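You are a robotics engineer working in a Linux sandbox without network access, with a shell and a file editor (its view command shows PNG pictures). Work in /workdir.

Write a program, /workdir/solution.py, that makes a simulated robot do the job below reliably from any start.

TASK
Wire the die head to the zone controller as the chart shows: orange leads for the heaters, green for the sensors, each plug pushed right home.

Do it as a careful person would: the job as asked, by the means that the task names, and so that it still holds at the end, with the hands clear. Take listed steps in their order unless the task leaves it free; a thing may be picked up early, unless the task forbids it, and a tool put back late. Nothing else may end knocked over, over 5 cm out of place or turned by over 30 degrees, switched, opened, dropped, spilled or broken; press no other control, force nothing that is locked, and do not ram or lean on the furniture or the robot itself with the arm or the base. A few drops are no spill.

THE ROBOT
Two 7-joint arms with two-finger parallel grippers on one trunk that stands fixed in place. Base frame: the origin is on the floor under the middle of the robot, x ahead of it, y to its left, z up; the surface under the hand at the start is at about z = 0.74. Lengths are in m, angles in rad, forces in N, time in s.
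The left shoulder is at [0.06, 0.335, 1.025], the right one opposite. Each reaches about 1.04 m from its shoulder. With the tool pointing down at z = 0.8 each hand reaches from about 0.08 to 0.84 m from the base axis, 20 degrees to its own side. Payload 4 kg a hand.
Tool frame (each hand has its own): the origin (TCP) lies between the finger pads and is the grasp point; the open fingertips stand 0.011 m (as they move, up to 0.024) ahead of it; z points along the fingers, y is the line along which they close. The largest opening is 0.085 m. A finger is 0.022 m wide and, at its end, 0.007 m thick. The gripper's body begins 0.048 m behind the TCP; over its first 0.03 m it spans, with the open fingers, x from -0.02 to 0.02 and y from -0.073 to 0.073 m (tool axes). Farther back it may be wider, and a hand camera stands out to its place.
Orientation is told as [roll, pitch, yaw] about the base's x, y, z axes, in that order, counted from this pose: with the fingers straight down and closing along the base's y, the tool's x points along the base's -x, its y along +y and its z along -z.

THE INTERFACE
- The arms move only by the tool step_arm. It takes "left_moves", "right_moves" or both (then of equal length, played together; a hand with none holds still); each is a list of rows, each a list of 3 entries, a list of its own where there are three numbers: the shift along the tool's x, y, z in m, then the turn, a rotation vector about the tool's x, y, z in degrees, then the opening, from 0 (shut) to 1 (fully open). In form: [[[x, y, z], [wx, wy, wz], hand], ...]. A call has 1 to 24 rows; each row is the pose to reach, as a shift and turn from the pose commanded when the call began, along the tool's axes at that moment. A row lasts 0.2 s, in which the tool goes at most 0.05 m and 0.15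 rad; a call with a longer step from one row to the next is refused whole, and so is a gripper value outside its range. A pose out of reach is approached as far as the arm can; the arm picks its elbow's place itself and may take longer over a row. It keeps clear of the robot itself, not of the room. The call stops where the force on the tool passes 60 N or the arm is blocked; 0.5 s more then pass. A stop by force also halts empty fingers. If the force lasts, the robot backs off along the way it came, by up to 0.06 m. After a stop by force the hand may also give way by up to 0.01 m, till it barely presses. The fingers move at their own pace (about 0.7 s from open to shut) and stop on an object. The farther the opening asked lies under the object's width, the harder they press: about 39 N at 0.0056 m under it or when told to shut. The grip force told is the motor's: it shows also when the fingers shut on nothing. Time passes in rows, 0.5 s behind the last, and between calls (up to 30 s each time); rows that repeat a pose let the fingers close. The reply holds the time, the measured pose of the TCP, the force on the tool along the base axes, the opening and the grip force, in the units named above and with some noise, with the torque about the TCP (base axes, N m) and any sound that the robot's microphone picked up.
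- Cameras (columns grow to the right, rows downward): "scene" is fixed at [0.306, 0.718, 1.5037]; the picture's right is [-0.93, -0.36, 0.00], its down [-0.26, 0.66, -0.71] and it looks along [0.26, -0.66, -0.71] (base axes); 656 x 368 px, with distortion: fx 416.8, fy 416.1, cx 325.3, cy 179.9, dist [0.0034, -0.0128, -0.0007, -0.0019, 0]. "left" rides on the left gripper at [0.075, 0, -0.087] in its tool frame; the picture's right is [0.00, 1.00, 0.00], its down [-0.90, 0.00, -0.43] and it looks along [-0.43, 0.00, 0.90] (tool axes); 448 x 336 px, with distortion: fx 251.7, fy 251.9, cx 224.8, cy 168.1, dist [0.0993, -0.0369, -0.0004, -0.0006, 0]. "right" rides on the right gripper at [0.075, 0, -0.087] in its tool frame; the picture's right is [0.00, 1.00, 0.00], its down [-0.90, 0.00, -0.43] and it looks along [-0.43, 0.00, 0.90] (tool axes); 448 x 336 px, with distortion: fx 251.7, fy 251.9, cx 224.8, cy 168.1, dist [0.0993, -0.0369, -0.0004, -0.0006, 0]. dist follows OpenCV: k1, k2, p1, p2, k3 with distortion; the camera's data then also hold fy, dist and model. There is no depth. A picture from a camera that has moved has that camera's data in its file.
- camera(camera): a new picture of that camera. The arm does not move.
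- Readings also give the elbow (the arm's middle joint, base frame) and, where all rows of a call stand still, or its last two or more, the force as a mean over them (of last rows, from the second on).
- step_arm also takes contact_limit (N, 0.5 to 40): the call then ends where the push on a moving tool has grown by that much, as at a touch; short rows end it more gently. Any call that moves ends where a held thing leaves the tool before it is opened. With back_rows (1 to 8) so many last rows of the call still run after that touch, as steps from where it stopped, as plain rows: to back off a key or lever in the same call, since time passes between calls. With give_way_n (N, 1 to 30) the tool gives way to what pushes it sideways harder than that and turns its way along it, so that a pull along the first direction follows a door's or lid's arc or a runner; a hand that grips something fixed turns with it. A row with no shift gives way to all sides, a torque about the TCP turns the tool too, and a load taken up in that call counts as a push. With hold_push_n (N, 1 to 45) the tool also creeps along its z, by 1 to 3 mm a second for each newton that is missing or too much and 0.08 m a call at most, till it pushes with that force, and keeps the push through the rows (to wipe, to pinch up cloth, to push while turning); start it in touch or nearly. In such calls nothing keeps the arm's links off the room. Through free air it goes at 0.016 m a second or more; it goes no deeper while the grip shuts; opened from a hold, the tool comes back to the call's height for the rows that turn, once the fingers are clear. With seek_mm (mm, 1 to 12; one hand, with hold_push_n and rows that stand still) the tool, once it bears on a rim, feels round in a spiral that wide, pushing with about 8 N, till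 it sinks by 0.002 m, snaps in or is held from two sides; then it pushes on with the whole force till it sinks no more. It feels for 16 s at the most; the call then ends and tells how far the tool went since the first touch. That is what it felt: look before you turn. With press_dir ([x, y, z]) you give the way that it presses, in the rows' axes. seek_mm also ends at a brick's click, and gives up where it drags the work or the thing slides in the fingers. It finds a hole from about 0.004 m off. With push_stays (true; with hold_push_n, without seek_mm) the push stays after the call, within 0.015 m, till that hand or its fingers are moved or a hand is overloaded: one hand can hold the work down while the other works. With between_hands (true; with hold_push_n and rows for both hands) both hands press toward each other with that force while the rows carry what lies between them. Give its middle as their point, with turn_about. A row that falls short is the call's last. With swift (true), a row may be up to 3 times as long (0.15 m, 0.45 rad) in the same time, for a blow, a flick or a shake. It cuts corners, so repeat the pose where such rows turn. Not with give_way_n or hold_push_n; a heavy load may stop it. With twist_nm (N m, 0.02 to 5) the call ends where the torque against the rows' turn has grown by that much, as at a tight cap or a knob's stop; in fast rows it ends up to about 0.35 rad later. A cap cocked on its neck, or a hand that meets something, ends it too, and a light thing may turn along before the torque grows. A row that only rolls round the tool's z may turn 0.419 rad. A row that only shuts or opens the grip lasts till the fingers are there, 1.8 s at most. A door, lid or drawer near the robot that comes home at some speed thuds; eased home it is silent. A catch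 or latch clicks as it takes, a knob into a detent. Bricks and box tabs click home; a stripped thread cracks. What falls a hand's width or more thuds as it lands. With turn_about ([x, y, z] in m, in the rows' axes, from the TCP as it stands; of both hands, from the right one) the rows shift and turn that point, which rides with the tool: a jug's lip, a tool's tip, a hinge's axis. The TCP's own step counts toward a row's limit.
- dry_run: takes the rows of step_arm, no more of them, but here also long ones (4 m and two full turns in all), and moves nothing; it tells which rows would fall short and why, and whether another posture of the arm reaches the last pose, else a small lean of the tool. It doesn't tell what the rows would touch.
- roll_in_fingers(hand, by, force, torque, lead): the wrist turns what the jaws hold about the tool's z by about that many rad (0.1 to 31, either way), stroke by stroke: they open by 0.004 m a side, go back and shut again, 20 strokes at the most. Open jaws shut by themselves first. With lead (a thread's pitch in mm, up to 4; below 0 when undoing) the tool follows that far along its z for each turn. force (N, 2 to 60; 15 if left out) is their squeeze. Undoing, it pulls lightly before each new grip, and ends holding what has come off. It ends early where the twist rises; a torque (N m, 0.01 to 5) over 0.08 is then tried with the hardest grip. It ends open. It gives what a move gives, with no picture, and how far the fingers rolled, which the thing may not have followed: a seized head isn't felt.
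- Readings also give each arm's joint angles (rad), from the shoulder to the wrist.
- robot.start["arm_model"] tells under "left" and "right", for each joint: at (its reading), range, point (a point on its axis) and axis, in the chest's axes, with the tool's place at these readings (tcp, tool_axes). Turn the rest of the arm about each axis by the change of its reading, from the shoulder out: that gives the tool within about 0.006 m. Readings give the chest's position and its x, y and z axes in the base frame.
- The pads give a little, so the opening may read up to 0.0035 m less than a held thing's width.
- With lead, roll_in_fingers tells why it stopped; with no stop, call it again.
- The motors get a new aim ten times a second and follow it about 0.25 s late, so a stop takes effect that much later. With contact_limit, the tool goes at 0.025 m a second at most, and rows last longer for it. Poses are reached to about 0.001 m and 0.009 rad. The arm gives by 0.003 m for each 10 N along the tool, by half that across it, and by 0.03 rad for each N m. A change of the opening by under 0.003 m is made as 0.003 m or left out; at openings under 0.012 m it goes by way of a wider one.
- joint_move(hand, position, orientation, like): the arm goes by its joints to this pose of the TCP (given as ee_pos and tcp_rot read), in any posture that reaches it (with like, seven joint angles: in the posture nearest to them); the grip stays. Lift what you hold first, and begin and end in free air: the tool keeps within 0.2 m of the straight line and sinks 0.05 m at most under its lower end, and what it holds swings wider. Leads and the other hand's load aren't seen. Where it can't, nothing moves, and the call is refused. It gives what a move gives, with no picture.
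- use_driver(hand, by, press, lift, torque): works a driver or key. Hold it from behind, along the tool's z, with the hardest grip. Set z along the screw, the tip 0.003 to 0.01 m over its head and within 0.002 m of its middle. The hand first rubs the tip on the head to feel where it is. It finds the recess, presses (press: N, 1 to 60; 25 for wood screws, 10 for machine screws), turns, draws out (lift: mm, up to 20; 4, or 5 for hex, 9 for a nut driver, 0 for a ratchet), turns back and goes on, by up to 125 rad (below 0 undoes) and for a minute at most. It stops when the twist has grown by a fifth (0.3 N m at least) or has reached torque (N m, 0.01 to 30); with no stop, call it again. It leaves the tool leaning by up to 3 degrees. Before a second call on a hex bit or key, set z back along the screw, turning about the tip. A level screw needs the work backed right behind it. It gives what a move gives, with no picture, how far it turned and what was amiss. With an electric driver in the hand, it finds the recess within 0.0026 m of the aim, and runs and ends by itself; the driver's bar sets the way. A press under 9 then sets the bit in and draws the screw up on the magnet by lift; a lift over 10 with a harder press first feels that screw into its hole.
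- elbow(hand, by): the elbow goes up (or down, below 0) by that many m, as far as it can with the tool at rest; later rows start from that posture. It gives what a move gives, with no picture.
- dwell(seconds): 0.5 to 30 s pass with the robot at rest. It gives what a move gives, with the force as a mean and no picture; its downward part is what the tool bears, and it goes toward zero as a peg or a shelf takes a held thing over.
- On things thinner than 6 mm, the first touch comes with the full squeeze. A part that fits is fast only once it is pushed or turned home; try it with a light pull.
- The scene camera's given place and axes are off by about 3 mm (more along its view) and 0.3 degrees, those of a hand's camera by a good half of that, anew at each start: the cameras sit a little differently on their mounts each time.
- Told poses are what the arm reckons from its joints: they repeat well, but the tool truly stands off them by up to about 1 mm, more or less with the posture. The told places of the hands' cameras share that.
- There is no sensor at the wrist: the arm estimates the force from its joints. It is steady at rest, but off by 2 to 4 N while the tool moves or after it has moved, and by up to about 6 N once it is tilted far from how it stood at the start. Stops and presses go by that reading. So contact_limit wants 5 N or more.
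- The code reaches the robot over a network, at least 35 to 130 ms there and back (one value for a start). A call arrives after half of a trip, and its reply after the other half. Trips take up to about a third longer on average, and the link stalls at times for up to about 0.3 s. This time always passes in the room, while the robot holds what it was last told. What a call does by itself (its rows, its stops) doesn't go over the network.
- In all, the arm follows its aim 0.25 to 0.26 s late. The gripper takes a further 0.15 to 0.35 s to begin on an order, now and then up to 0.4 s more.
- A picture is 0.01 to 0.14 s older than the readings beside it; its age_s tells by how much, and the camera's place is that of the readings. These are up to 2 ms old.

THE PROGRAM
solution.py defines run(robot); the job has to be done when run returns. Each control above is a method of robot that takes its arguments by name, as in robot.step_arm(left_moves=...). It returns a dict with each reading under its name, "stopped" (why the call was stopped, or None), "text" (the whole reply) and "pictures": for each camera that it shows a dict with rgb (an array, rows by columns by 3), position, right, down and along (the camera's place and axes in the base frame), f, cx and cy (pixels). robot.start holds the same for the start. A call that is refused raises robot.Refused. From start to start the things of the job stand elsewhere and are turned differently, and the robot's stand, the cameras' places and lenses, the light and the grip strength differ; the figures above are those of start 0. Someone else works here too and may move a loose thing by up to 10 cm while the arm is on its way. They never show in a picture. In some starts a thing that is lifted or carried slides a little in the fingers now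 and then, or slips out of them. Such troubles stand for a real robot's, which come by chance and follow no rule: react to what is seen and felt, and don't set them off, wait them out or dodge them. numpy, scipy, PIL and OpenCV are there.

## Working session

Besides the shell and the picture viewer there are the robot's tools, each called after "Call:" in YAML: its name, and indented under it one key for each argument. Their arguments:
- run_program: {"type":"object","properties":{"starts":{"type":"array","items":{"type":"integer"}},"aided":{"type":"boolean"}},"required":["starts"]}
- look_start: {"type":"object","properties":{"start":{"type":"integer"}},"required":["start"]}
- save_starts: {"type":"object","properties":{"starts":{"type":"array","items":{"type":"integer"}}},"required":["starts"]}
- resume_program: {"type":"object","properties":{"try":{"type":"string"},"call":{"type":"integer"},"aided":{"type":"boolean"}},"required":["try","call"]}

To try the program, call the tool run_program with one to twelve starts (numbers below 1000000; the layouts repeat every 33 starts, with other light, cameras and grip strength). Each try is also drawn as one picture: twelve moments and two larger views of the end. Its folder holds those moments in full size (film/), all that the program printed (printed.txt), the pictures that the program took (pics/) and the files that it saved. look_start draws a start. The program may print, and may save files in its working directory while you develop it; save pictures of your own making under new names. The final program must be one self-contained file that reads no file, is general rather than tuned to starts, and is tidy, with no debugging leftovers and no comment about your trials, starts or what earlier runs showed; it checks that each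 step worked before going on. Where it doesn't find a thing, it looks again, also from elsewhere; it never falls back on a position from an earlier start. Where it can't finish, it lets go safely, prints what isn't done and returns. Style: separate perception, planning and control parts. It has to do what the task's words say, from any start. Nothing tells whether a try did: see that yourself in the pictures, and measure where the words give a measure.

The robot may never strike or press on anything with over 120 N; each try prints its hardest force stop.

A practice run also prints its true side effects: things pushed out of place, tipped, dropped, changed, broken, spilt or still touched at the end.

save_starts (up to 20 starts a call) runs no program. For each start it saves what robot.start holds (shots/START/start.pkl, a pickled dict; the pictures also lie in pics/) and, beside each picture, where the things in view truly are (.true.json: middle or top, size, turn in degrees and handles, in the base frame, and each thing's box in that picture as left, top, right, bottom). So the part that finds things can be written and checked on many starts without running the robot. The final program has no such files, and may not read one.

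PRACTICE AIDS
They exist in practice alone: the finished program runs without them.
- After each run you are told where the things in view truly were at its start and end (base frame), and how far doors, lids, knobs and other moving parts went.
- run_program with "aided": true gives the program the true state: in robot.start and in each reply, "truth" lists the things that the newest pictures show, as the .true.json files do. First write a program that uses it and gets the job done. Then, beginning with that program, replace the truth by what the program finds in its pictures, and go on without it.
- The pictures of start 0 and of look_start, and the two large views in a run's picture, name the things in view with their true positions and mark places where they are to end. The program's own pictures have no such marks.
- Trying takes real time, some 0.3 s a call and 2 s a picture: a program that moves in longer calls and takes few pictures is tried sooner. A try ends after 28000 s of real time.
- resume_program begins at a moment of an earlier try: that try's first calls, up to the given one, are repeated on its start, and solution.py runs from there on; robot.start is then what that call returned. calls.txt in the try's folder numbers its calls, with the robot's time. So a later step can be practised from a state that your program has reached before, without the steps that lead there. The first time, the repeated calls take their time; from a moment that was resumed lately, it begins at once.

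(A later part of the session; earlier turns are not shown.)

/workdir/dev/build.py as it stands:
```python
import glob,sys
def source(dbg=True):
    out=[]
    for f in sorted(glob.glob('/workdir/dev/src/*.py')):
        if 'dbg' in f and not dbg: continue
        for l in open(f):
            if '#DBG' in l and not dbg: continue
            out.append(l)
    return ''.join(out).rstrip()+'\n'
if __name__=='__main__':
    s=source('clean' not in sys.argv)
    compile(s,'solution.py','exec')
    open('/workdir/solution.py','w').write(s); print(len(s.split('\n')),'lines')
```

Call:
run_program:
  starts: [2,3,4,5,6,7,8,9,13,14,18,19]
  aided: true

```text
start 2: the program ran to its end; ended at 64 s after 29 calls; force stops 0; side effects: none; picture: runs/008_start2/film.png
truly, at the start (base frame, m): orange heater lead middle [0.474, 0.328, 0.743]; orange heater plug middle [0.608, 0.402, 0.749], turned -77.0 degrees; orange heater plug middle [0.627, 0.318, 0.749], turned -77.0 degrees; green sensor lead middle [0.433, 0.175, 0.743]; green sensor plug middle [0.582, 0.215, 0.747], turned -91.0 degrees; green sensor plug middle [0.58, 0.129, 0.747], turned -91.0 degrees; orange heater lead middle [0.435, 0.055, 0.743]; orange heater plug middle [0.587, 0.079, 0.749], turned -97.0 degrees; orange heater plug middle [0.576, -0.007, 0.749], turned -97.0 degrees; green sensor lead middle [0.417, -0.168, 0.743]; green sensor plug middle [0.545, -0.082, 0.747], turned -72.0 degrees; green sensor plug middle [0.571, -0.164, 0.747], turned -72.0 degrees; orange heater lead middle [0.424, -0.275, 0.743]; orange heater plug middle [0.568, -0.222, 0.749], turned -86.0 degrees; orange heater plug middle [0.574, -0.308, 0.749], turned -86.0 degrees; green sensor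 lead middle [0.489, -0.474, 0.743]
truly, at the end (base frame, m): orange heater lead middle [0.474, 0.328, 0.743]; orange heater plug middle [0.608, 0.402, 0.749], turned -77.0 degrees; orange heater plug middle [0.627, 0.318, 0.749], turned -77.0 degrees; green sensor lead middle [0.433, 0.175, 0.743]; green sensor plug middle [0.582, 0.215, 0.747], turned -91.0 degrees; green sensor plug middle [0.58, 0.129, 0.747], turned -91.0 degrees; orange heater lead middle [0.435, 0.055, 0.743]; orange heater plug middle [0.587, 0.079, 0.749], turned -97.0 degrees; orange heater plug middle [0.576, -0.007, 0.749], turned -97.0 degrees; green sensor lead middle [0.417, -0.168, 0.743]; green sensor plug middle [0.545, -0.082, 0.747], turned -72.0 degrees; green sensor plug middle [0.571, -0.164, 0.747], turned -72.0 degrees; orange heater lead middle [0.424, -0.275, 0.743]; orange heater plug middle [0.568, -0.222, 0.749], turned -86.0 degrees; orange heater plug middle [0.574, -0.308, 0.749], turned -86.0 degrees; green sensor lead middle [0.489, -0.474, 0.743]

start 3: the program ran to its end; ended at 56 s after 29 calls; force stops 0; side effects: none; picture: runs/008_start3/film.png
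truly, at the start (base frame, m): orange heater lead middle [0.495, 0.319, 0.743]; orange heater plug middle [0.633, 0.387, 0.749], turned -80.0 degrees; orange heater plug middle [0.647, 0.301, 0.749], turned -80.0 degrees; green sensor lead middle [0.441, 0.165, 0.743]; green sensor plug middle [0.593, 0.192, 0.747], turned -96.0 degrees; green sensor plug middle [0.584, 0.107, 0.747], turned -96.0 degrees; orange heater lead middle [0.467, 0.02, 0.743]; orange heater plug middle [0.614, 0.066, 0.749], turned -89.0 degrees; orange heater plug middle [0.615, -0.021, 0.749], turned -89.0 degrees; green sensor lead middle [0.468, -0.101, 0.743]; green sensor plug middle [0.618, -0.069, 0.747], turned -94.0 degrees; green sensor plug middle [0.612, -0.155, 0.747], turned -94.0 degrees; orange heater lead middle [0.381, -0.227, 0.743]; orange heater plug middle [0.532, -0.199, 0.749], turned -96.0 degrees; orange heater plug middle [0.523, -0.285, 0.749], turned -96.0 degrees; green sensor lead middle [0.529, -0.503, 0.743]
truly, at the end (base frame, m): orange heater lead middle [0.495, 0.319, 0.743]; orange heater plug middle [0.633, 0.387, 0.749], turned -80.0 degrees; orange heater plug middle [0.647, 0.301, 0.749], turned -80.0 degrees; green sensor lead middle [0.441, 0.165, 0.743]; green sensor plug middle [0.593, 0.192, 0.747], turned -96.0 degrees; green sensor plug middle [0.584, 0.107, 0.747], turned -96.0 degrees; orange heater lead middle [0.467, 0.02, 0.743]; orange heater plug middle [0.614, 0.066, 0.749], turned -89.0 degrees; orange heater plug middle [0.615, -0.021, 0.749], turned -89.0 degrees; green sensor lead middle [0.468, -0.101, 0.743]; green sensor plug middle [0.618, -0.069, 0.747], turned -94.0 degrees; green sensor plug middle [0.612, -0.155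, 0.747], turned -94.0 degrees; orange heater lead middle [0.381, -0.227, 0.743]; orange heater plug middle [0.532, -0.199, 0.749], turned -96.0 degrees; orange heater plug middle [0.523, -0.285, 0.749], turned -96.0 degrees; green sensor lead middle [0.529, -0.503, 0.743]

start 4: the program ran to its end; ended at 53 s after 31 calls; force stops 0; side effects: none; picture: runs/008_start4/film.png
truly, at the start (base frame, m): orange heater lead middle [0.563, 0.612, 0.743]; orange heater plug middle [0.71, 0.567, 0.749], turned -123.0 degrees; orange heater plug middle [0.662, 0.495, 0.749], turned -124.0 degrees; green sensor lead middle [0.377, 0.295, 0.743]; green sensor plug middle [0.52, 0.351, 0.747], turned -85.0 degrees; green sensor plug middle [0.528, 0.266, 0.747], turned -85.0 degrees; orange heater lead middle [0.375, 0.18, 0.743]; orange heater plug middle [0.523, 0.22, 0.749], turned -91.0 degrees; orange heater plug middle [0.521, 0.133, 0.749], turned -91.0 degrees; green sensor lead middle [0.383, 0.03, 0.743]; green sensor plug middle [0.529, 0.076, 0.747], turned -89.0 degrees; green sensor plug middle [0.531, -0.01, 0.747], turned -89.0 degrees; orange heater lead middle [0.297, -0.024, 0.742]; orange heater plug middle [0.445, 0.012, 0.749], turned -92.0 degrees; orange heater plug middle [0.442, -0.071, 0.749], turned -92.0 degrees; green sensor lead middle [0.541, -0.231, 0.743]
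truly, at the end (base frame, m): orange heater lead middle [0.563, 0.612, 0.743]; orange heater plug middle [0.71, 0.567, 0.749], turned -123.0 degrees; orange heater plug middle [0.662, 0.495, 0.749], turned -124.0 degrees; green sensor lead middle [0.377, 0.295, 0.743]; green sensor plug middle [0.52, 0.351, 0.747], turned -85.0 degrees; green sensor plug middle [0.528, 0.266, 0.747], turned -85.0 degrees; orange heater lead middle [0.375, 0.18, 0.743]; orange heater plug middle [0.523, 0.22, 0.749], turned -91.0 degrees; orange heater plug middle [0.521, 0.133, 0.749], turned -91.0 degrees; green sensor lead middle [0.383, 0.03, 0.743]; green sensor plug middle [0.529, 0.076, 0.747], turned -89.0 degrees; green sensor plug middle [0.531, -0.01, 0.747], turned -89.0 degrees; orange heater lead middle [0.297, -0.024, 0.742]; orange heater plug middle [0.445, 0.012, 0.749], turned -92.0 degrees; orange heater plug middle [0.442, -0.071, 0.749], turned -92.0 degrees; green sensor lead middle [0.541, -0.231, 0.743]

start 5: the program ran to its end; ended at 62 s after 29 calls; force stops 0; side effects: none; picture: runs/008_start5/film.png
truly, at the start (base frame, m): orange heater lead middle [0.47, 0.226, 0.743]; orange heater plug middle [0.579, 0.334, 0.749], turned -62.0 degrees; orange heater plug middle [0.62, 0.257, 0.749], turned -62.0 degrees; green sensor lead middle [0.441, 0.095, 0.743]; green sensor plug middle [0.586, 0.147, 0.747], turned -87.0 degrees; green sensor plug middle [0.591, 0.061, 0.747], turned -87.0 degrees; orange heater lead middle [0.457, -0.017, 0.743]; orange heater plug middle [0.608, 0.014, 0.749], turned -95.0 degrees; orange heater plug middle [0.6, -0.072, 0.749], turned -95.0 degrees; green sensor lead middle [0.378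, -0.121, 0.743]; green sensor plug middle [0.532, -0.112, 0.747], turned -103.0 degrees; green sensor plug middle [0.513, -0.196, 0.747], turned -103.0 degrees; orange heater lead middle [0.359, -0.269, 0.743]; orange heater plug middle [0.514, -0.249, 0.749], turned -97.0 degrees; orange heater plug middle [0.495, -0.327, 0.749], turned -94.0 degrees; green sensor lead middle [0.386, -0.375, 0.743]
truly, at the end (base frame, m): orange heater lead middle [0.47, 0.226, 0.743]; orange heater plug middle [0.579, 0.334, 0.749], turned -62.0 degrees; orange heater plug middle [0.62, 0.257, 0.749], turned -62.0 degrees; green sensor lead middle [0.441, 0.095, 0.743]; green sensor plug middle [0.586, 0.147, 0.747], turned -87.0 degrees; green sensor plug middle [0.591, 0.061, 0.747], turned -87.0 degrees; orange heater lead middle [0.457, -0.017, 0.743]; orange heater plug middle [0.608, 0.014, 0.749], turned -95.0 degrees; orange heater plug middle [0.6, -0.072, 0.749], turned -95.0 degrees; green sensor lead middle [0.378, -0.121, 0.743]; green sensor plug middle [0.532, -0.112, 0.747], turned -103.0 degrees; green sensor plug middle [0.513, -0.196, 0.747], turned -103.0 degrees; orange heater lead middle [0.359, -0.269, 0.743]; orange heater plug middle [0.514, -0.249, 0.749], turned -97.0 degrees; orange heater plug middle [0.495, -0.327, 0.749], turned -94.0 degrees; green sensor lead middle [0.386, -0.375, 0.743]

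start 6: the program ran to its end; ended at 55 s after 30 calls; force stops 0; side effects: none; picture: runs/008_start6/film.png
truly, at the start (base frame, m): orange heater lead middle [0.463, 0.37, 0.743]; orange heater plug middle [0.616, 0.381, 0.749], turned -103.0 degrees; orange heater plug middle [0.597, 0.296, 0.749], turned -103.0 degrees; green sensor lead middle [0.313, 0.19, 0.743]; green sensor plug middle [0.467, 0.19, 0.747], turned -106.0 degrees; green sensor plug middle [0.443, 0.108, 0.747], turned -106.0 degrees; orange heater lead middle [0.365, 0.046, 0.743]; orange heater plug middle [0.515, 0.059, 0.749], turned -100.0 degrees; orange heater plug middle [0.503, -0.026, 0.749], turned -95.0 degrees; green sensor lead middle [0.288, -0.054, 0.743]; green sensor plug middle [0.43, 0.008, 0.747], turned -85.0 degrees; green sensor plug middle [0.44, -0.078, 0.747], turned -82.0 degrees; orange heater lead middle [0.317, -0.313, 0.743]; orange heater plug middle [0.424, -0.204, 0.749], turned -61.0 degrees; orange heater plug middle [0.467, -0.279, 0.749], turned -61.0 degrees; green sensor lead middle [0.475, -0.444, 0.743]
truly, at the end (base frame, m): orange heater lead middle [0.463, 0.37, 0.743]; orange heater plug middle [0.616, 0.381, 0.749], turned -103.0 degrees; orange heater plug middle [0.597, 0.296, 0.749], turned -103.0 degrees; green sensor lead middle [0.313, 0.19, 0.743]; green sensor plug middle [0.467, 0.19, 0.747], turned -106.0 degrees; green sensor plug middle [0.443, 0.108, 0.747], turned -106.0 degrees; orange heater lead middle [0.365, 0.046, 0.743]; orange heater plug middle [0.515, 0.059, 0.749], turned -100.0 degrees; orange heater plug middle [0.503, -0.026, 0.749], turned -95.0 degrees; green sensor lead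 middle [0.288, -0.054, 0.743]; green sensor plug middle [0.43, 0.008, 0.747], turned -85.0 degrees; green sensor plug middle [0.44, -0.078, 0.747], turned -82.0 degrees; orange heater lead middle [0.317, -0.313, 0.743]; orange heater plug middle [0.424, -0.204, 0.749], turned -61.0 degrees; orange heater plug middle [0.467, -0.279, 0.749], turned -61.0 degrees; green sensor lead middle [0.475, -0.444, 0.743]

start 7: the program ran to its end; ended at 72 s after 33 calls; force stops 0; side effects: none; picture: runs/008_start7/film.png
truly, at the start (base frame, m): orange heater lead middle [0.518, 0.422, 0.743]; orange heater plug middle [0.642, 0.513, 0.749], turned -70.0 degrees; orange heater plug middle [0.671, 0.432, 0.749], turned -70.0 degrees; green sensor lead middle [0.416, 0.229, 0.743]; green sensor plug middle [0.564, 0.296, 0.747], turned -78.0 degrees; green sensor plug middle [0.56, 0.208, 0.747], turned -82.0 degrees; orange heater lead middle [0.397, 0.133, 0.743]; orange heater plug middle [0.536, 0.166, 0.749], turned -98.0 degrees; orange heater plug middle [0.551, 0.08, 0.749], turned -95.0 degrees; green sensor lead middle [0.411, -0.047, 0.743]; green sensor plug middle [0.552, 0.012, 0.747], turned -83.0 degrees; green sensor plug middle [0.562, -0.073, 0.747], turned -83.0 degrees; orange heater lead middle [0.395, -0.206, 0.743]; orange heater plug middle [0.533, -0.141, 0.749], turned -81.0 degrees; orange heater plug middle [0.547, -0.226, 0.749], turned -81.0 degrees; green sensor lead middle [0.458, -0.326, 0.743]
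truly, at the end (base frame, m): orange heater lead middle [0.518, 0.422, 0.743]; orange heater plug middle [0.642, 0.513, 0.749], turned -70.0 degrees; orange heater plug middle [0.671, 0.432, 0.749], turned -70.0 degrees; green sensor lead middle [0.416, 0.229, 0.743]; green sensor plug middle [0.564, 0.296, 0.747], turned -78.0 degrees; green sensor plug middle [0.56, 0.208, 0.747], turned -82.0 degrees; orange heater lead middle [0.397, 0.133, 0.743]; orange heater plug middle [0.536, 0.166, 0.749], turned -98.0 degrees; orange heater plug middle [0.551, 0.08, 0.749], turned -95.0 degrees; green sensor lead middle [0.411, -0.047, 0.743]; green sensor plug middle [0.562, -0.073, 0.747], turned -83.0 degrees; orange heater lead middle [0.395, -0.206, 0.743]; orange heater plug middle [0.533, -0.141, 0.749], turned -81.0 degrees; orange heater plug middle [0.547, -0.226, 0.749], turned -81.0 degrees; green sensor lead middle [0.458, -0.326, 0.743]; green sensor plug middle [0.606, -0.284, 0.747], turned -90.0 degrees

start 8: the program ran to its end; ended at 59 s after 29 calls; force stops 0; side effects: none; picture: runs/008_start8/film.png
truly, at the start (base frame, m): orange heater lead middle [0.499, 0.286, 0.743]; orange heater plug middle [0.639, 0.348, 0.749], turned -82.0 degrees; orange heater plug middle [0.651, 0.263, 0.749], turned -82.0 degrees; green sensor lead middle [0.4, 0.105, 0.743]; green sensor plug middle [0.545, 0.158, 0.747], turned -81.0 degrees; green sensor plug middle [0.549, 0.071, 0.747], turned -86.0 degrees; orange heater lead middle [0.398, -0.013, 0.743]; orange heater plug middle [0.542, 0.025, 0.749], turned -84.0 degrees; orange heater plug middle [0.548, -0.06, 0.749], turned -96.0 degrees; green sensor lead middle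 [0.304, -0.15, 0.742]; green sensor plug middle [0.452, -0.107, 0.747], turned -89.0 degrees; green sensor plug middle [0.452, -0.193, 0.747], turned -90.0 degrees; orange heater lead middle [0.358, -0.261, 0.743]; orange heater plug middle [0.513, -0.253, 0.749], turned -105.0 degrees; orange heater plug middle [0.49, -0.337, 0.749], turned -105.0 degrees; green sensor lead middle [0.369, -0.416, 0.743]
truly, at the end (base frame, m): orange heater lead middle [0.499, 0.286, 0.743]; orange heater plug middle [0.639, 0.348, 0.749], turned -82.0 degrees; orange heater plug middle [0.651, 0.263, 0.749], turned -82.0 degrees; green sensor lead middle [0.4, 0.105, 0.743]; green sensor plug middle [0.545, 0.158, 0.747], turned -81.0 degrees; green sensor plug middle [0.549, 0.071, 0.747], turned -86.0 degrees; orange heater lead middle [0.398, -0.013, 0.743]; orange heater plug middle [0.542, 0.025, 0.749], turned -84.0 degrees; orange heater plug middle [0.548, -0.06, 0.749], turned -96.0 degrees; green sensor lead middle [0.304, -0.15, 0.742]; green sensor plug middle [0.452, -0.107, 0.747], turned -89.0 degrees; green sensor plug middle [0.452, -0.193, 0.747], turned -90.0 degrees; orange heater lead middle [0.358, -0.261, 0.743]; orange heater plug middle [0.513, -0.253, 0.749], turned -105.0 degrees; orange heater plug middle [0.49, -0.337, 0.749], turned -105.0 degrees; green sensor lead middle [0.369, -0.416, 0.743]

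start 9: the program ran to its end; ended at 59 s after 30 calls; force stops 0; side effects: none; picture: runs/008_start9/film.png
truly, at the start (base frame, m): orange heater lead middle [0.599, 0.431, 0.743]; orange heater plug middle [0.752, 0.443, 0.749], turned -102.0 degrees; orange heater plug middle [0.734, 0.358, 0.749], turned -102.0 degrees; green sensor lead middle [0.491, 0.197, 0.743]; green sensor plug middle [0.634, 0.248, 0.747], turned -84.0 degrees; green sensor plug middle [0.644, 0.162, 0.747], turned -84.0 degrees; orange heater lead middle [0.467, 0.158, 0.743]; orange heater plug middle [0.613, 0.205, 0.749], turned -88.0 degrees; orange heater plug middle [0.615, 0.119, 0.749], turned -88.0 degrees; green sensor lead middle [0.398, 0.012, 0.742]; green sensor plug middle [0.543, 0.063, 0.747], turned -87.0 degrees; green sensor plug middle [0.548, -0.023, 0.747], turned -87.0 degrees; orange heater lead middle [0.468, -0.169, 0.743]; orange heater plug middle [0.622, -0.169, 0.749], turned -107.0 degrees; orange heater plug middle [0.597, -0.252, 0.749], turned -107.0 degrees; green sensor lead middle [0.518, -0.321, 0.743]
truly, at the end (base frame, m): orange heater lead middle [0.599, 0.431, 0.743]; orange heater plug middle [0.752, 0.443, 0.749], turned -102.0 degrees; orange heater plug middle [0.734, 0.358, 0.749], turned -102.0 degrees; green sensor lead middle [0.491, 0.197, 0.743]; green sensor plug middle [0.634, 0.248, 0.747], turned -84.0 degrees; green sensor plug middle [0.644, 0.162, 0.747], turned -84.0 degrees; orange heater lead middle [0.467, 0.158, 0.743]; orange heater plug middle [0.613, 0.205, 0.749], turned -88.0 degrees; orange heater plug middle [0.615, 0.119, 0.749], turned -88.0 degrees; green sensor lead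 middle [0.398, 0.012, 0.742]; green sensor plug middle [0.543, 0.063, 0.747], turned -87.0 degrees; green sensor plug middle [0.548, -0.023, 0.747], turned -87.0 degrees; orange heater lead middle [0.468, -0.169, 0.743]; orange heater plug middle [0.622, -0.169, 0.749], turned -107.0 degrees; orange heater plug middle [0.597, -0.252, 0.749], turned -107.0 degrees; green sensor lead middle [0.518, -0.321, 0.743]

start 13: the program ran to its end; ended at 54 s after 30 calls; force stops 0; side effects: none; picture: runs/008_start13/film.png
truly, at the start (base frame, m): orange heater lead middle [0.576, 0.391, 0.743]; orange heater plug middle [0.702, 0.479, 0.749], turned -72.0 degrees; orange heater plug middle [0.729, 0.396, 0.749], turned -72.0 degrees; green sensor lead middle [0.426, 0.213, 0.743]; green sensor plug middle [0.552, 0.301, 0.747], turned -71.0 degrees; green sensor plug middle [0.58, 0.219, 0.747], turned -71.0 degrees; orange heater lead middle [0.452, 0.08, 0.743]; orange heater plug middle [0.579, 0.162, 0.749], turned -75.0 degrees; orange heater plug middle [0.606, 0.085, 0.749], turned -73.0 degrees; green sensor lead middle [0.459, 0.052, 0.745]; green sensor plug middle [0.608, 0.027, 0.747], turned -122.0 degrees; green sensor plug middle [0.574, -0.053, 0.747], turned -111.0 degrees; orange heater lead middle [0.452, -0.182, 0.743]; orange heater plug middle [0.598, -0.132, 0.749], turned -88.0 degrees; orange heater plug middle [0.601, -0.219, 0.749], turned -88.0 degrees; green sensor lead middle [0.558, -0.363, 0.743]
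truly, at the end (base frame, m): orange heater lead middle [0.576, 0.391, 0.743]; orange heater plug middle [0.702, 0.479, 0.749], turned -72.0 degrees; orange heater plug middle [0.729, 0.396, 0.749], turned -72.0 degrees; green sensor lead middle [0.426, 0.213, 0.743]; green sensor plug middle [0.552, 0.301, 0.747], turned -71.0 degrees; green sensor plug middle [0.58, 0.219, 0.747], turned -71.0 degrees; orange heater lead middle [0.452, 0.08, 0.743]; orange heater plug middle [0.579, 0.162, 0.749], turned -75.0 degrees; green sensor lead middle [0.459, 0.052, 0.745]; green sensor plug middle [0.574, -0.053, 0.747], turned -111.0 degrees; orange heater lead middle [0.452, -0.182, 0.743]; orange heater plug middle [0.598, -0.132, 0.749], turned -88.0 degrees; orange heater plug middle [0.601, -0.219, 0.749], turned -88.0 degrees; green sensor lead middle [0.558, -0.363, 0.743]; green sensor plug middle [0.697, -0.298, 0.747], turned -81.0 degrees; green sensor plug middle [0.71, -0.383, 0.747], turned -81.0 degrees

start 14: the program ran to its end; ended at 50 s after 30 calls; force stops 0; side effects: none; picture: runs/008_start14/film.png
truly, at the start (base frame, m): orange heater lead middle [0.554, 0.349, 0.743]; orange heater plug middle [0.683, 0.432, 0.749], turned -74.0 degrees; orange heater plug middle [0.707, 0.348, 0.749], turned -74.0 degrees; green sensor lead middle [0.493, 0.198, 0.743]; green sensor plug middle [0.638, 0.26, 0.747], turned -80.0 degrees; green sensor plug middle [0.642, 0.174, 0.747], turned -83.0 degrees; orange heater lead middle [0.459, 0.081, 0.743]; orange heater plug middle [0.591, 0.124, 0.749], turned -93.0 degrees; orange heater plug middle [0.62, 0.043, 0.749], turned -95.0 degrees; green sensor lead middle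 [0.442, -0.087, 0.743]; green sensor plug middle [0.576, -0.012, 0.747], turned -76.0 degrees; green sensor plug middle [0.595, -0.096, 0.747], turned -76.0 degrees; orange heater lead middle [0.526, -0.249, 0.744]; orange heater plug middle [0.658, -0.172, 0.749], turned -81.0 degrees; orange heater plug middle [0.672, -0.258, 0.749], turned -81.0 degrees; green sensor lead middle [0.425, -0.202, 0.743]
truly, at the end (base frame, m): orange heater lead middle [0.554, 0.349, 0.743]; orange heater plug middle [0.683, 0.432, 0.749], turned -74.0 degrees; orange heater plug middle [0.707, 0.348, 0.749], turned -74.0 degrees; green sensor lead middle [0.493, 0.198, 0.743]; green sensor plug middle [0.638, 0.26, 0.747], turned -80.0 degrees; green sensor plug middle [0.642, 0.174, 0.747], turned -83.0 degrees; orange heater lead middle [0.459, 0.081, 0.743]; orange heater plug middle [0.591, 0.124, 0.749], turned -93.0 degrees; orange heater plug middle [0.62, 0.043, 0.749], turned -95.0 degrees; green sensor lead middle [0.442, -0.087, 0.743]; green sensor plug middle [0.576, -0.012, 0.747], turned -76.0 degrees; green sensor plug middle [0.595, -0.096, 0.747], turned -76.0 degrees; orange heater lead middle [0.526, -0.249, 0.744]; orange heater plug middle [0.658, -0.172, 0.749], turned -81.0 degrees; orange heater plug middle [0.672, -0.258, 0.749], turned -81.0 degrees; green sensor lead middle [0.425, -0.202, 0.743]

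start 18: the program ran to its end; ended at 56 s after 29 calls; force stops 0; side effects: none; picture: runs/008_start18/film.png
truly, at the start (base frame, m): orange heater lead middle [0.558, 0.479, 0.743]; orange heater plug middle [0.708, 0.511, 0.749], turned -94.0 degrees; orange heater plug middle [0.701, 0.425, 0.749], turned -94.0 degrees; green sensor lead middle [0.478, 0.325, 0.743]; green sensor plug middle [0.63, 0.301, 0.747], turned -115.0 degrees; green sensor plug middle [0.594, 0.223, 0.747], turned -115.0 degrees; orange heater lead middle [0.512, 0.152, 0.743]; orange heater plug middle [0.664, 0.176, 0.749], turned -97.0 degrees; orange heater plug middle [0.652, 0.091, 0.749], turned -97.0 degrees; green sensor lead middle [0.458, 0.01, 0.743]; green sensor plug middle [0.61, 0.036, 0.747], turned -97.0 degrees; green sensor plug middle [0.6, -0.049, 0.747], turned -97.0 degrees; orange heater lead middle [0.451, -0.157, 0.744]; orange heater plug middle [0.607, -0.131, 0.749], turned -92.0 degrees; orange heater plug middle [0.587, -0.222, 0.749], turned -99.0 degrees; green sensor lead middle [0.529, -0.2, 0.743]
truly, at the end (base frame, m): orange heater lead middle [0.558, 0.479, 0.743]; orange heater plug middle [0.708, 0.511, 0.749], turned -94.0 degrees; orange heater plug middle [0.701, 0.425, 0.749], turned -94.0 degrees; green sensor lead middle [0.478, 0.325, 0.743]; green sensor plug middle [0.63, 0.301, 0.747], turned -115.0 degrees; green sensor plug middle [0.594, 0.223, 0.747], turned -115.0 degrees; orange heater lead middle [0.512, 0.152, 0.743]; orange heater plug middle [0.664, 0.176, 0.749], turned -97.0 degrees; orange heater plug middle [0.652, 0.091, 0.749], turned -97.0 degrees; green sensor lead middle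 [0.458, 0.01, 0.743]; green sensor plug middle [0.61, 0.036, 0.747], turned -97.0 degrees; green sensor plug middle [0.6, -0.049, 0.747], turned -97.0 degrees; orange heater lead middle [0.451, -0.157, 0.744]; orange heater plug middle [0.607, -0.131, 0.749], turned -92.0 degrees; orange heater plug middle [0.587, -0.222, 0.749], turned -99.0 degrees; green sensor lead middle [0.529, -0.2, 0.743]

start 19: the program ran to its end; ended at 57 s after 31 calls; force stops 0; side effects: none; picture: runs/008_start19/film.png
truly, at the start (base frame, m): orange heater lead middle [0.521, 0.437, 0.743]; orange heater plug middle [0.671, 0.406, 0.749], turned -118.0 degrees; orange heater plug middle [0.63, 0.329, 0.749], turned -118.0 degrees; green sensor lead middle [0.44, 0.161, 0.743]; green sensor plug middle [0.585, 0.213, 0.747], turned -87.0 degrees; green sensor plug middle [0.59, 0.127, 0.747], turned -87.0 degrees; orange heater lead middle [0.473, -0.031, 0.746]; orange heater plug middle [0.616, 0.018, 0.749], turned -89.0 degrees; orange heater plug middle [0.617, -0.068, 0.749], turned -89.0 degrees; green sensor lead middle [0.371, -0.004, 0.742]; green sensor plug middle [0.522, 0.024, 0.747], turned -95.0 degrees; green sensor plug middle [0.514, -0.061, 0.747], turned -96.0 degrees; orange heater lead middle [0.45, -0.341, 0.743]; orange heater plug middle [0.563, -0.236, 0.749], turned -63.0 degrees; orange heater plug middle [0.6, -0.314, 0.749], turned -67.0 degrees; green sensor lead middle [0.399, -0.444, 0.744]
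truly, at the end (base frame, m): orange heater lead middle [0.521, 0.437, 0.743]; orange heater plug middle [0.671, 0.406, 0.749], turned -118.0 degrees; orange heater plug middle [0.63, 0.329, 0.749], turned -118.0 degrees; green sensor lead middle [0.44, 0.161, 0.743]; green sensor plug middle [0.585, 0.213, 0.747], turned -87.0 degrees; green sensor plug middle [0.59, 0.127, 0.747], turned -87.0 degrees; orange heater lead middle [0.473, -0.031, 0.746]; orange heater plug middle [0.616, 0.018, 0.749], turned -89.0 degrees; orange heater plug middle [0.617, -0.068, 0.749], turned -89.0 degrees; green sensor lead middle [0.371, -0.004, 0.742]; green sensor plug middle [0.522, 0.024, 0.747], turned -95.0 degrees; green sensor plug middle [0.514, -0.061, 0.747], turned -96.0 degrees; orange heater lead middle [0.45, -0.341, 0.743]; orange heater plug middle [0.563, -0.236, 0.749], turned -63.0 degrees; orange heater plug middle [0.6, -0.314, 0.749], turned -67.0 degrees; green sensor lead middle [0.399, -0.444, 0.744]
```

```bash
cd /workdir && ls dev dev/src runs && wc -l dev/src/*.py dev/lib.py && cat dev/src/00_head.py dev/src/01_dbg.py dev/src/10_view.py
```

```text
dev:
base0.py
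build.py
cam0.py
kin0.py
lib.py
sheet.py
src

dev/src:
00_head.py
01_dbg.py
10_view.py
20_panels.py
30_plugs.py
70_arms.py
80_job.py

runs:
002_start0
003_start0
004_start0
005_start0
005_start1
005_start10
005_start13
005_start14
005_start18
005_start4
005_start6
006_start0
007_start0
007_start1
007_start10
007_start13
008_start13
008_start14
008_start18
008_start19
008_start2
008_start3
008_start4
008_start5
008_start6
008_start7
008_start8
008_start9
  159 dev/src/00_head.py
   41 dev/src/01_dbg.py
   72 dev/src/10_view.py
  117 dev/src/20_panels.py
  119 dev/src/30_plugs.py
   98 dev/src/70_arms.py
  227 dev/src/80_job.py
   68 dev/lib.py
  901 total
"""Wires the die head to the zone controller as the chart shows.

Perception finds the socket panels, reads the chart and the labels, and finds the plugs and their cords.
Planning picks the next plug, its socket and a hand with room to grasp it.
Control carries the plug over, pushes it home and checks that it is fast.
Lengths are in m, angles in rad and forces in N; places are in the base frame unless noted.
"""
import functools
import itertools
from dataclasses import dataclass, field

import cv2
import numpy as np
from scipy import ndimage
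from scipy.optimize import least_squares, linear_sum_assignment, minimize
from scipy.spatial import cKDTree
from scipy.spatial.transform import Rotation

# ----------------------------------------------------------------------------------------------------------------------
# Dimensions of the parts, and geometry
# ----------------------------------------------------------------------------------------------------------------------

HANDS = ("left", "right")
SIDE = {"left": 1.0, "right": -1.0}
UP = np.array([0.0, 0.0, 1.0])
TOOL_DOWN = np.diag([-1.0, 1.0, -1.0])

ROUGH_TABLE_Z = 0.74
SOCKET_HEIGHT = 0.0503
SOCKET_PITCH = 0.046
SOCKET_COUNT = 6
BOX_SIZE = np.array([0.125, 0.30, 0.12])
CORD_RADIUS = 0.002
CORD_LENGTH = 0.53
FULL_OPENING = 0.085


@dataclass(frozen=True, eq=False)
class Kind:
    """A kind of lead. Its plug's frame lies in the middle of the body, with x toward the pins."""
    name: str
    warmth_sign: float
    is_round: bool
    half_width: float
    half_height: float
    pins: tuple
    pin_radius: float
    half_length: float = 0.0138
    pin_length: float = 0.0122
    tail_length: float = 0.0243


HEATER = Kind("heater", 1.0, True, 0.009, 0.009, (0.0,), 0.0043)
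SENSOR = Kind("sensor", -1.0, False, 0.0125, 0.007, (-0.0055, 0.0055), 0.002)
KINDS = (HEATER, SENSOR)


def heading(yaw):
    return np.array([np.cos(yaw), np.sin(yaw), 0.0])


def wrapped(angle):
    return (angle + np.pi) % (2 * np.pi) - np.pi


def turned(yaw=0.0, pitch=0.0, roll=0.0):
    """Axes rolled about x, then pitched (x rising), then turned about the vertical."""
    return Rotation.from_euler("xyz", [roll, -pitch, yaw]).as_matrix()


def tool_axes(yaw=0.0, lean=0.0):
    """Tool axes with the fingers down, leaning toward the heading `yaw`."""
    return turned(yaw, lean) @ TOOL_DOWN


@dataclass
class Pose:
    position: np.ndarray
    axes: np.ndarray

    def to_base(self, points):
        return np.asarray(points) @ self.axes.T + self.position

    def to_local(self, points):
        return (np.asarray(points) - self.position) @ self.axes

    def shifted(self, shift):
        return Pose(self.position + shift, self.axes)

    def times(self, other):
        return Pose(self.to_base(other.position), self.axes @ other.axes)

    def inverse(self):
        return Pose(-self.position @ self.axes, self.axes.T)

    def toward(self, other, share):
        turn = Rotation.from_matrix(self.axes.T @ other.axes).as_rotvec()
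        return Pose(self.position + share * (other.position - self.position),
                    self.axes @ Rotation.from_rotvec(share * turn).as_matrix())

    def distance(self, other):
        return float(np.linalg.norm(self.position - other.position))

    def angle(self, other):
        return float(Rotation.from_matrix(self.axes.T @ other.axes).magnitude())

    @property
    def yaw(self):
        return float(np.arctan2(self.axes[1, 0], self.axes[0, 0]))


def fingertip_depth(opening):
    """How far the fingertips stand ahead of the TCP; they swing on links 0.057 long."""
    return np.sqrt(0.057 ** 2 - (opening / 2 - 0.0058) ** 2) - 0.0326


def gripper_blocks(opening):
    """The gripper as blocks in the tool frame: three for a finger, then the body with the camera.

    Each block runs between two rectangles (z, x from, x to, y from, y to) and has its mirror image at -y.
    """
    tip, inner = fingertip_depth(opening), opening / 2
    finger = [(tip, -0.011, 0.011, inner, inner + 0.008), (tip - 0.036, -0.0115, 0.0115, inner, inner + 0.014),
              (tip - 0.046, -0.0175, 0.0175, inner - 0.002, inner + 0.032),
              (-0.062, -0.02, 0.02, 0.45 * inner, 0.065 + 0.2 * inner), (-0.1, -0.02, 0.02, 0.0, 0.06)]
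    return np.array([*zip(finger, finger[1:]),
                     ((-0.048, -0.018, 0.018, 0.0, 0.02), (-0.1, -0.02, 0.02, 0.0, 0.04)),
                     ((-0.1, -0.04, 0.04, 0.0, 0.042), (-0.25, -0.04, 0.04, 0.0, 0.042)),
                     ((-0.082, -0.056, -0.03, 0.0, 0.02), (-0.12, -0.056, -0.03, 0.0, 0.02)),
                     ((-0.084, 0.065, 0.098, 0.0, 0.017), (-0.12, 0.04, 0.098, 0.0, 0.017)),
                     ((-0.135, 0.04, 0.082, 0.0, 0.05), (-0.172, 0.04, 0.082, 0.0, 0.05))])


def gripper_gap(tool, opening, points):
    """About how near the points come to the gripper and to the space between its fingers; below 0 if inside."""
    local = tool.to_local(points)
    x, y, z = local[np.all(np.abs(local - (0.0, 0.0, -0.1)) < (0.13, 0.11, 0.17), axis=1)].T
    gap = 0.03
    for front, back in gripper_blocks(opening):
        share = np.clip((z - front[0]) / (back[0] - front[0]), 0.0, 1.0)
        _, x_from, x_to, _, y_to = front[:, None] + share * (back - front)[:, None]
        beyond = np.max([z - front[0], back[0] - z, x_from - x, x - x_to, np.abs(y) - y_to], axis=0)
        gap = beyond.min(initial=gap)
    return gap


@functools.cache
def plug_body(kind):
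    """The corners of a plug's body, in the plug's frame."""
    angles = np.linspace(0, 2 * np.pi, 12, endpoint=False)
    rim = np.c_[np.cos(angles), np.sin(angles)] if kind.is_round else list(itertools.product((-1, 1), repeat=2))
    corners = np.array([(x, y, z) for x in (-1, 1) for y, z in rim])
    return corners * (kind.half_length, kind.half_width, kind.half_height)


class Trouble(Exception):
    """Something that the job needs can't be found or done."""


import pickle, time, os, traceback
np.set_printoptions(precision=4, suppress=True, linewidth=220)
DBG = {"file": None, "log": [], "t": 0.0, "n": 0, "truth": [], "notes": []}
def debug(*a):
    if DBG["file"] == "off": return
    print("[%.0f #%d]" % (DBG["t"], DBG["n"]), *[round(float(x), 4) if isinstance(x, (float, np.floating)) else x for x in a], file=DBG["file"], flush=True)
def note(tag, data):
    DBG["notes"].append((DBG["n"], tag, pickle.dumps(plain(data))))
def plain(x):
    if isinstance(x, Pose): return ("pose", x.position, x.axes)
    if isinstance(x, Kind): return x.name
    if isinstance(x, (list, tuple)): return [plain(y) for y in x]
    if isinstance(x, dict): return {k: plain(y) for k, y in x.items()}
    return x
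class Spy:
    def __init__(s, robot):
        s.robot, s.start, s.Refused = robot, robot.start, robot.Refused
        DBG["file"] = open("dbg.txt", "w")
    def __getattr__(s, name):
        def call(**kw):
            r = getattr(s.robot, name)(**kw)
            DBG["n"] += 1
            DBG["t"] = r.get("t", DBG["t"])
            if name == "camera": DBG["truth"] = r.get("truth", [])
            e = {k: v for k, v in r.items() if k not in ("pictures", "truth")}
            if name == "camera": e["truth"] = r.get("truth", []); e["pictures"] = {c: {k: v for k, v in p.items() if k != "rgb"} for c, p in r["pictures"].items()}
            DBG["log"].append((DBG["n"], name, kw, e))
            if r.get("stopped") or r.get("heard"): debug("  ~", name, r.get("stopped"), r.get("heard"))
            return r
        return call
def dump():
    pickle.dump({"log": DBG["log"], "notes": DBG["notes"]}, open("log.pkl", "wb"))
def truth_of(kind, place):
    T = [t for t in DBG["truth"] if t["name"].endswith(kind.name + " plug")]
    return min(T, key=lambda t: np.linalg.norm(np.array(t["centre"]) - place)) if T else None
def versus(kind, pose):
    t = truth_of(kind, pose.position)
    if t is None: return ""
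    return "truth-est %s yaw %.0f tilt %s" % (np.round(pose.to_local(t["centre"]) * 1000, 1), np.degrees(wrapped(np.radians(t["yaw"] + 90) - pose.yaw)), t.get("tilt"))


# ----------------------------------------------------------------------------------------------------------------------
# Perception: pictures
# ----------------------------------------------------------------------------------------------------------------------

class View:
    """A hand camera's picture. `warmth` is about 1 on orange, -1 on green and 0 on grey."""

    def __init__(self, picture, hand, tool, opening, mount_error):
        self.hand, self.tool = hand, tool
        self.rgb = np.asarray(picture["rgb"], np.float32)
        u, _, v = np.linalg.svd(np.array([picture["right"], picture["down"], picture["along"]], float).T)
        self.told = Pose(np.array(picture["position"], float), u @ v)
        self.focal = np.array([picture["f"], picture.get("fy", picture["f"])])
        self.centre = np.array([picture["cx"], picture["cy"]])
        self.distortion = np.array(picture.get("dist", np.zeros(5)), float)
        self.correct(mount_error)
        self.grey = self.rgb.mean(axis=2)
        smooth = cv2.GaussianBlur(self.rgb, (0, 0), 0.6) + 6.0
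        ratio = np.log(smooth[..., 0] / smooth[..., 1])
        self.warmth = (ratio - np.median(ratio[self.grey > np.median(self.grey)])) / 0.6
        self.clear = np.ones(self.grey.shape, np.float32)
        for block, side in itertools.product(gripper_blocks(opening)[:3], (-1, 1)):
            self.cover(tool.to_base([(x, side * y, z) for z, *span in block for x in span[:2] for y in span[2:]]))

    def cover(self, corners):
        """Marks what lies behind this convex body as hidden."""
        outline = cv2.convexHull(np.round(self.project(corners) * 8).astype(np.int32))
        cv2.fillConvexPoly(self.clear, outline, 0.0, shift=3)

    def correct(self, mount_error):
        self.pose = self.told.times(Pose(mount_error[:3], Rotation.from_rotvec(mount_error[3:]).as_matrix()))

    def project(self, points):
        local = self.pose.to_local(points)
        depth = np.maximum(local[..., 2], 1e-4)
        x, y = np.clip(local[..., 0] / depth, -1.4, 1.4), np.clip(local[..., 1] / depth, -1.2, 1.2)
        k1, k2, p1, p2, k3 = self.distortion
        r2 = x * x + y * y
        gain = 1 + r2 * (k1 + r2 * (k2 + r2 * k3))
        bent = np.stack([x * gain + 2 * p1 * x * y + p2 * (r2 + 2 * x * x),
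                         y * gain + p1 * (r2 + 2 * y * y) + 2 * p2 * x * y], axis=-1)
        return bent * self.focal + self.centre

    def rays(self, pixels):
        normal = (np.reshape(pixels, (-1, 1, 2)) - self.centre) / self.focal
        plain = cv2.undistortPoints(normal, np.eye(3), self.distortion).reshape(-1, 2)
        return np.c_[plain, np.ones(len(plain))] @ self.pose.axes.T

    def sees(self, points):
        return self.sample(self.clear, points) > 0.99

    def sample(self, channel, points):
        pixels = self.project(points)
        values = ndimage.map_coordinates(channel, pixels.reshape(-1, 2).T[::-1], order=1)
        return values.reshape(pixels.shape[:-1])


def plane_grid(origin, across, down, columns, rows):
    """Points origin + column * across + row * down, as an image of places."""
    return origin + np.asarray(columns)[None, :, None] * across + np.asarray(rows)[:, None, None] * down


def colour_share(warmth, kind):
    """How surely a pixel has the colour of this kind of lead, from 0 to 1."""
    return np.clip((kind.warmth_sign * warmth - 0.15) / 0.4, 0.0, 1.0)


def peak_offset(before, at, after):
    bend = before - 2 * at + after
    return 0.5 * (before - after) / bend if bend < 0 else 0.0
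```

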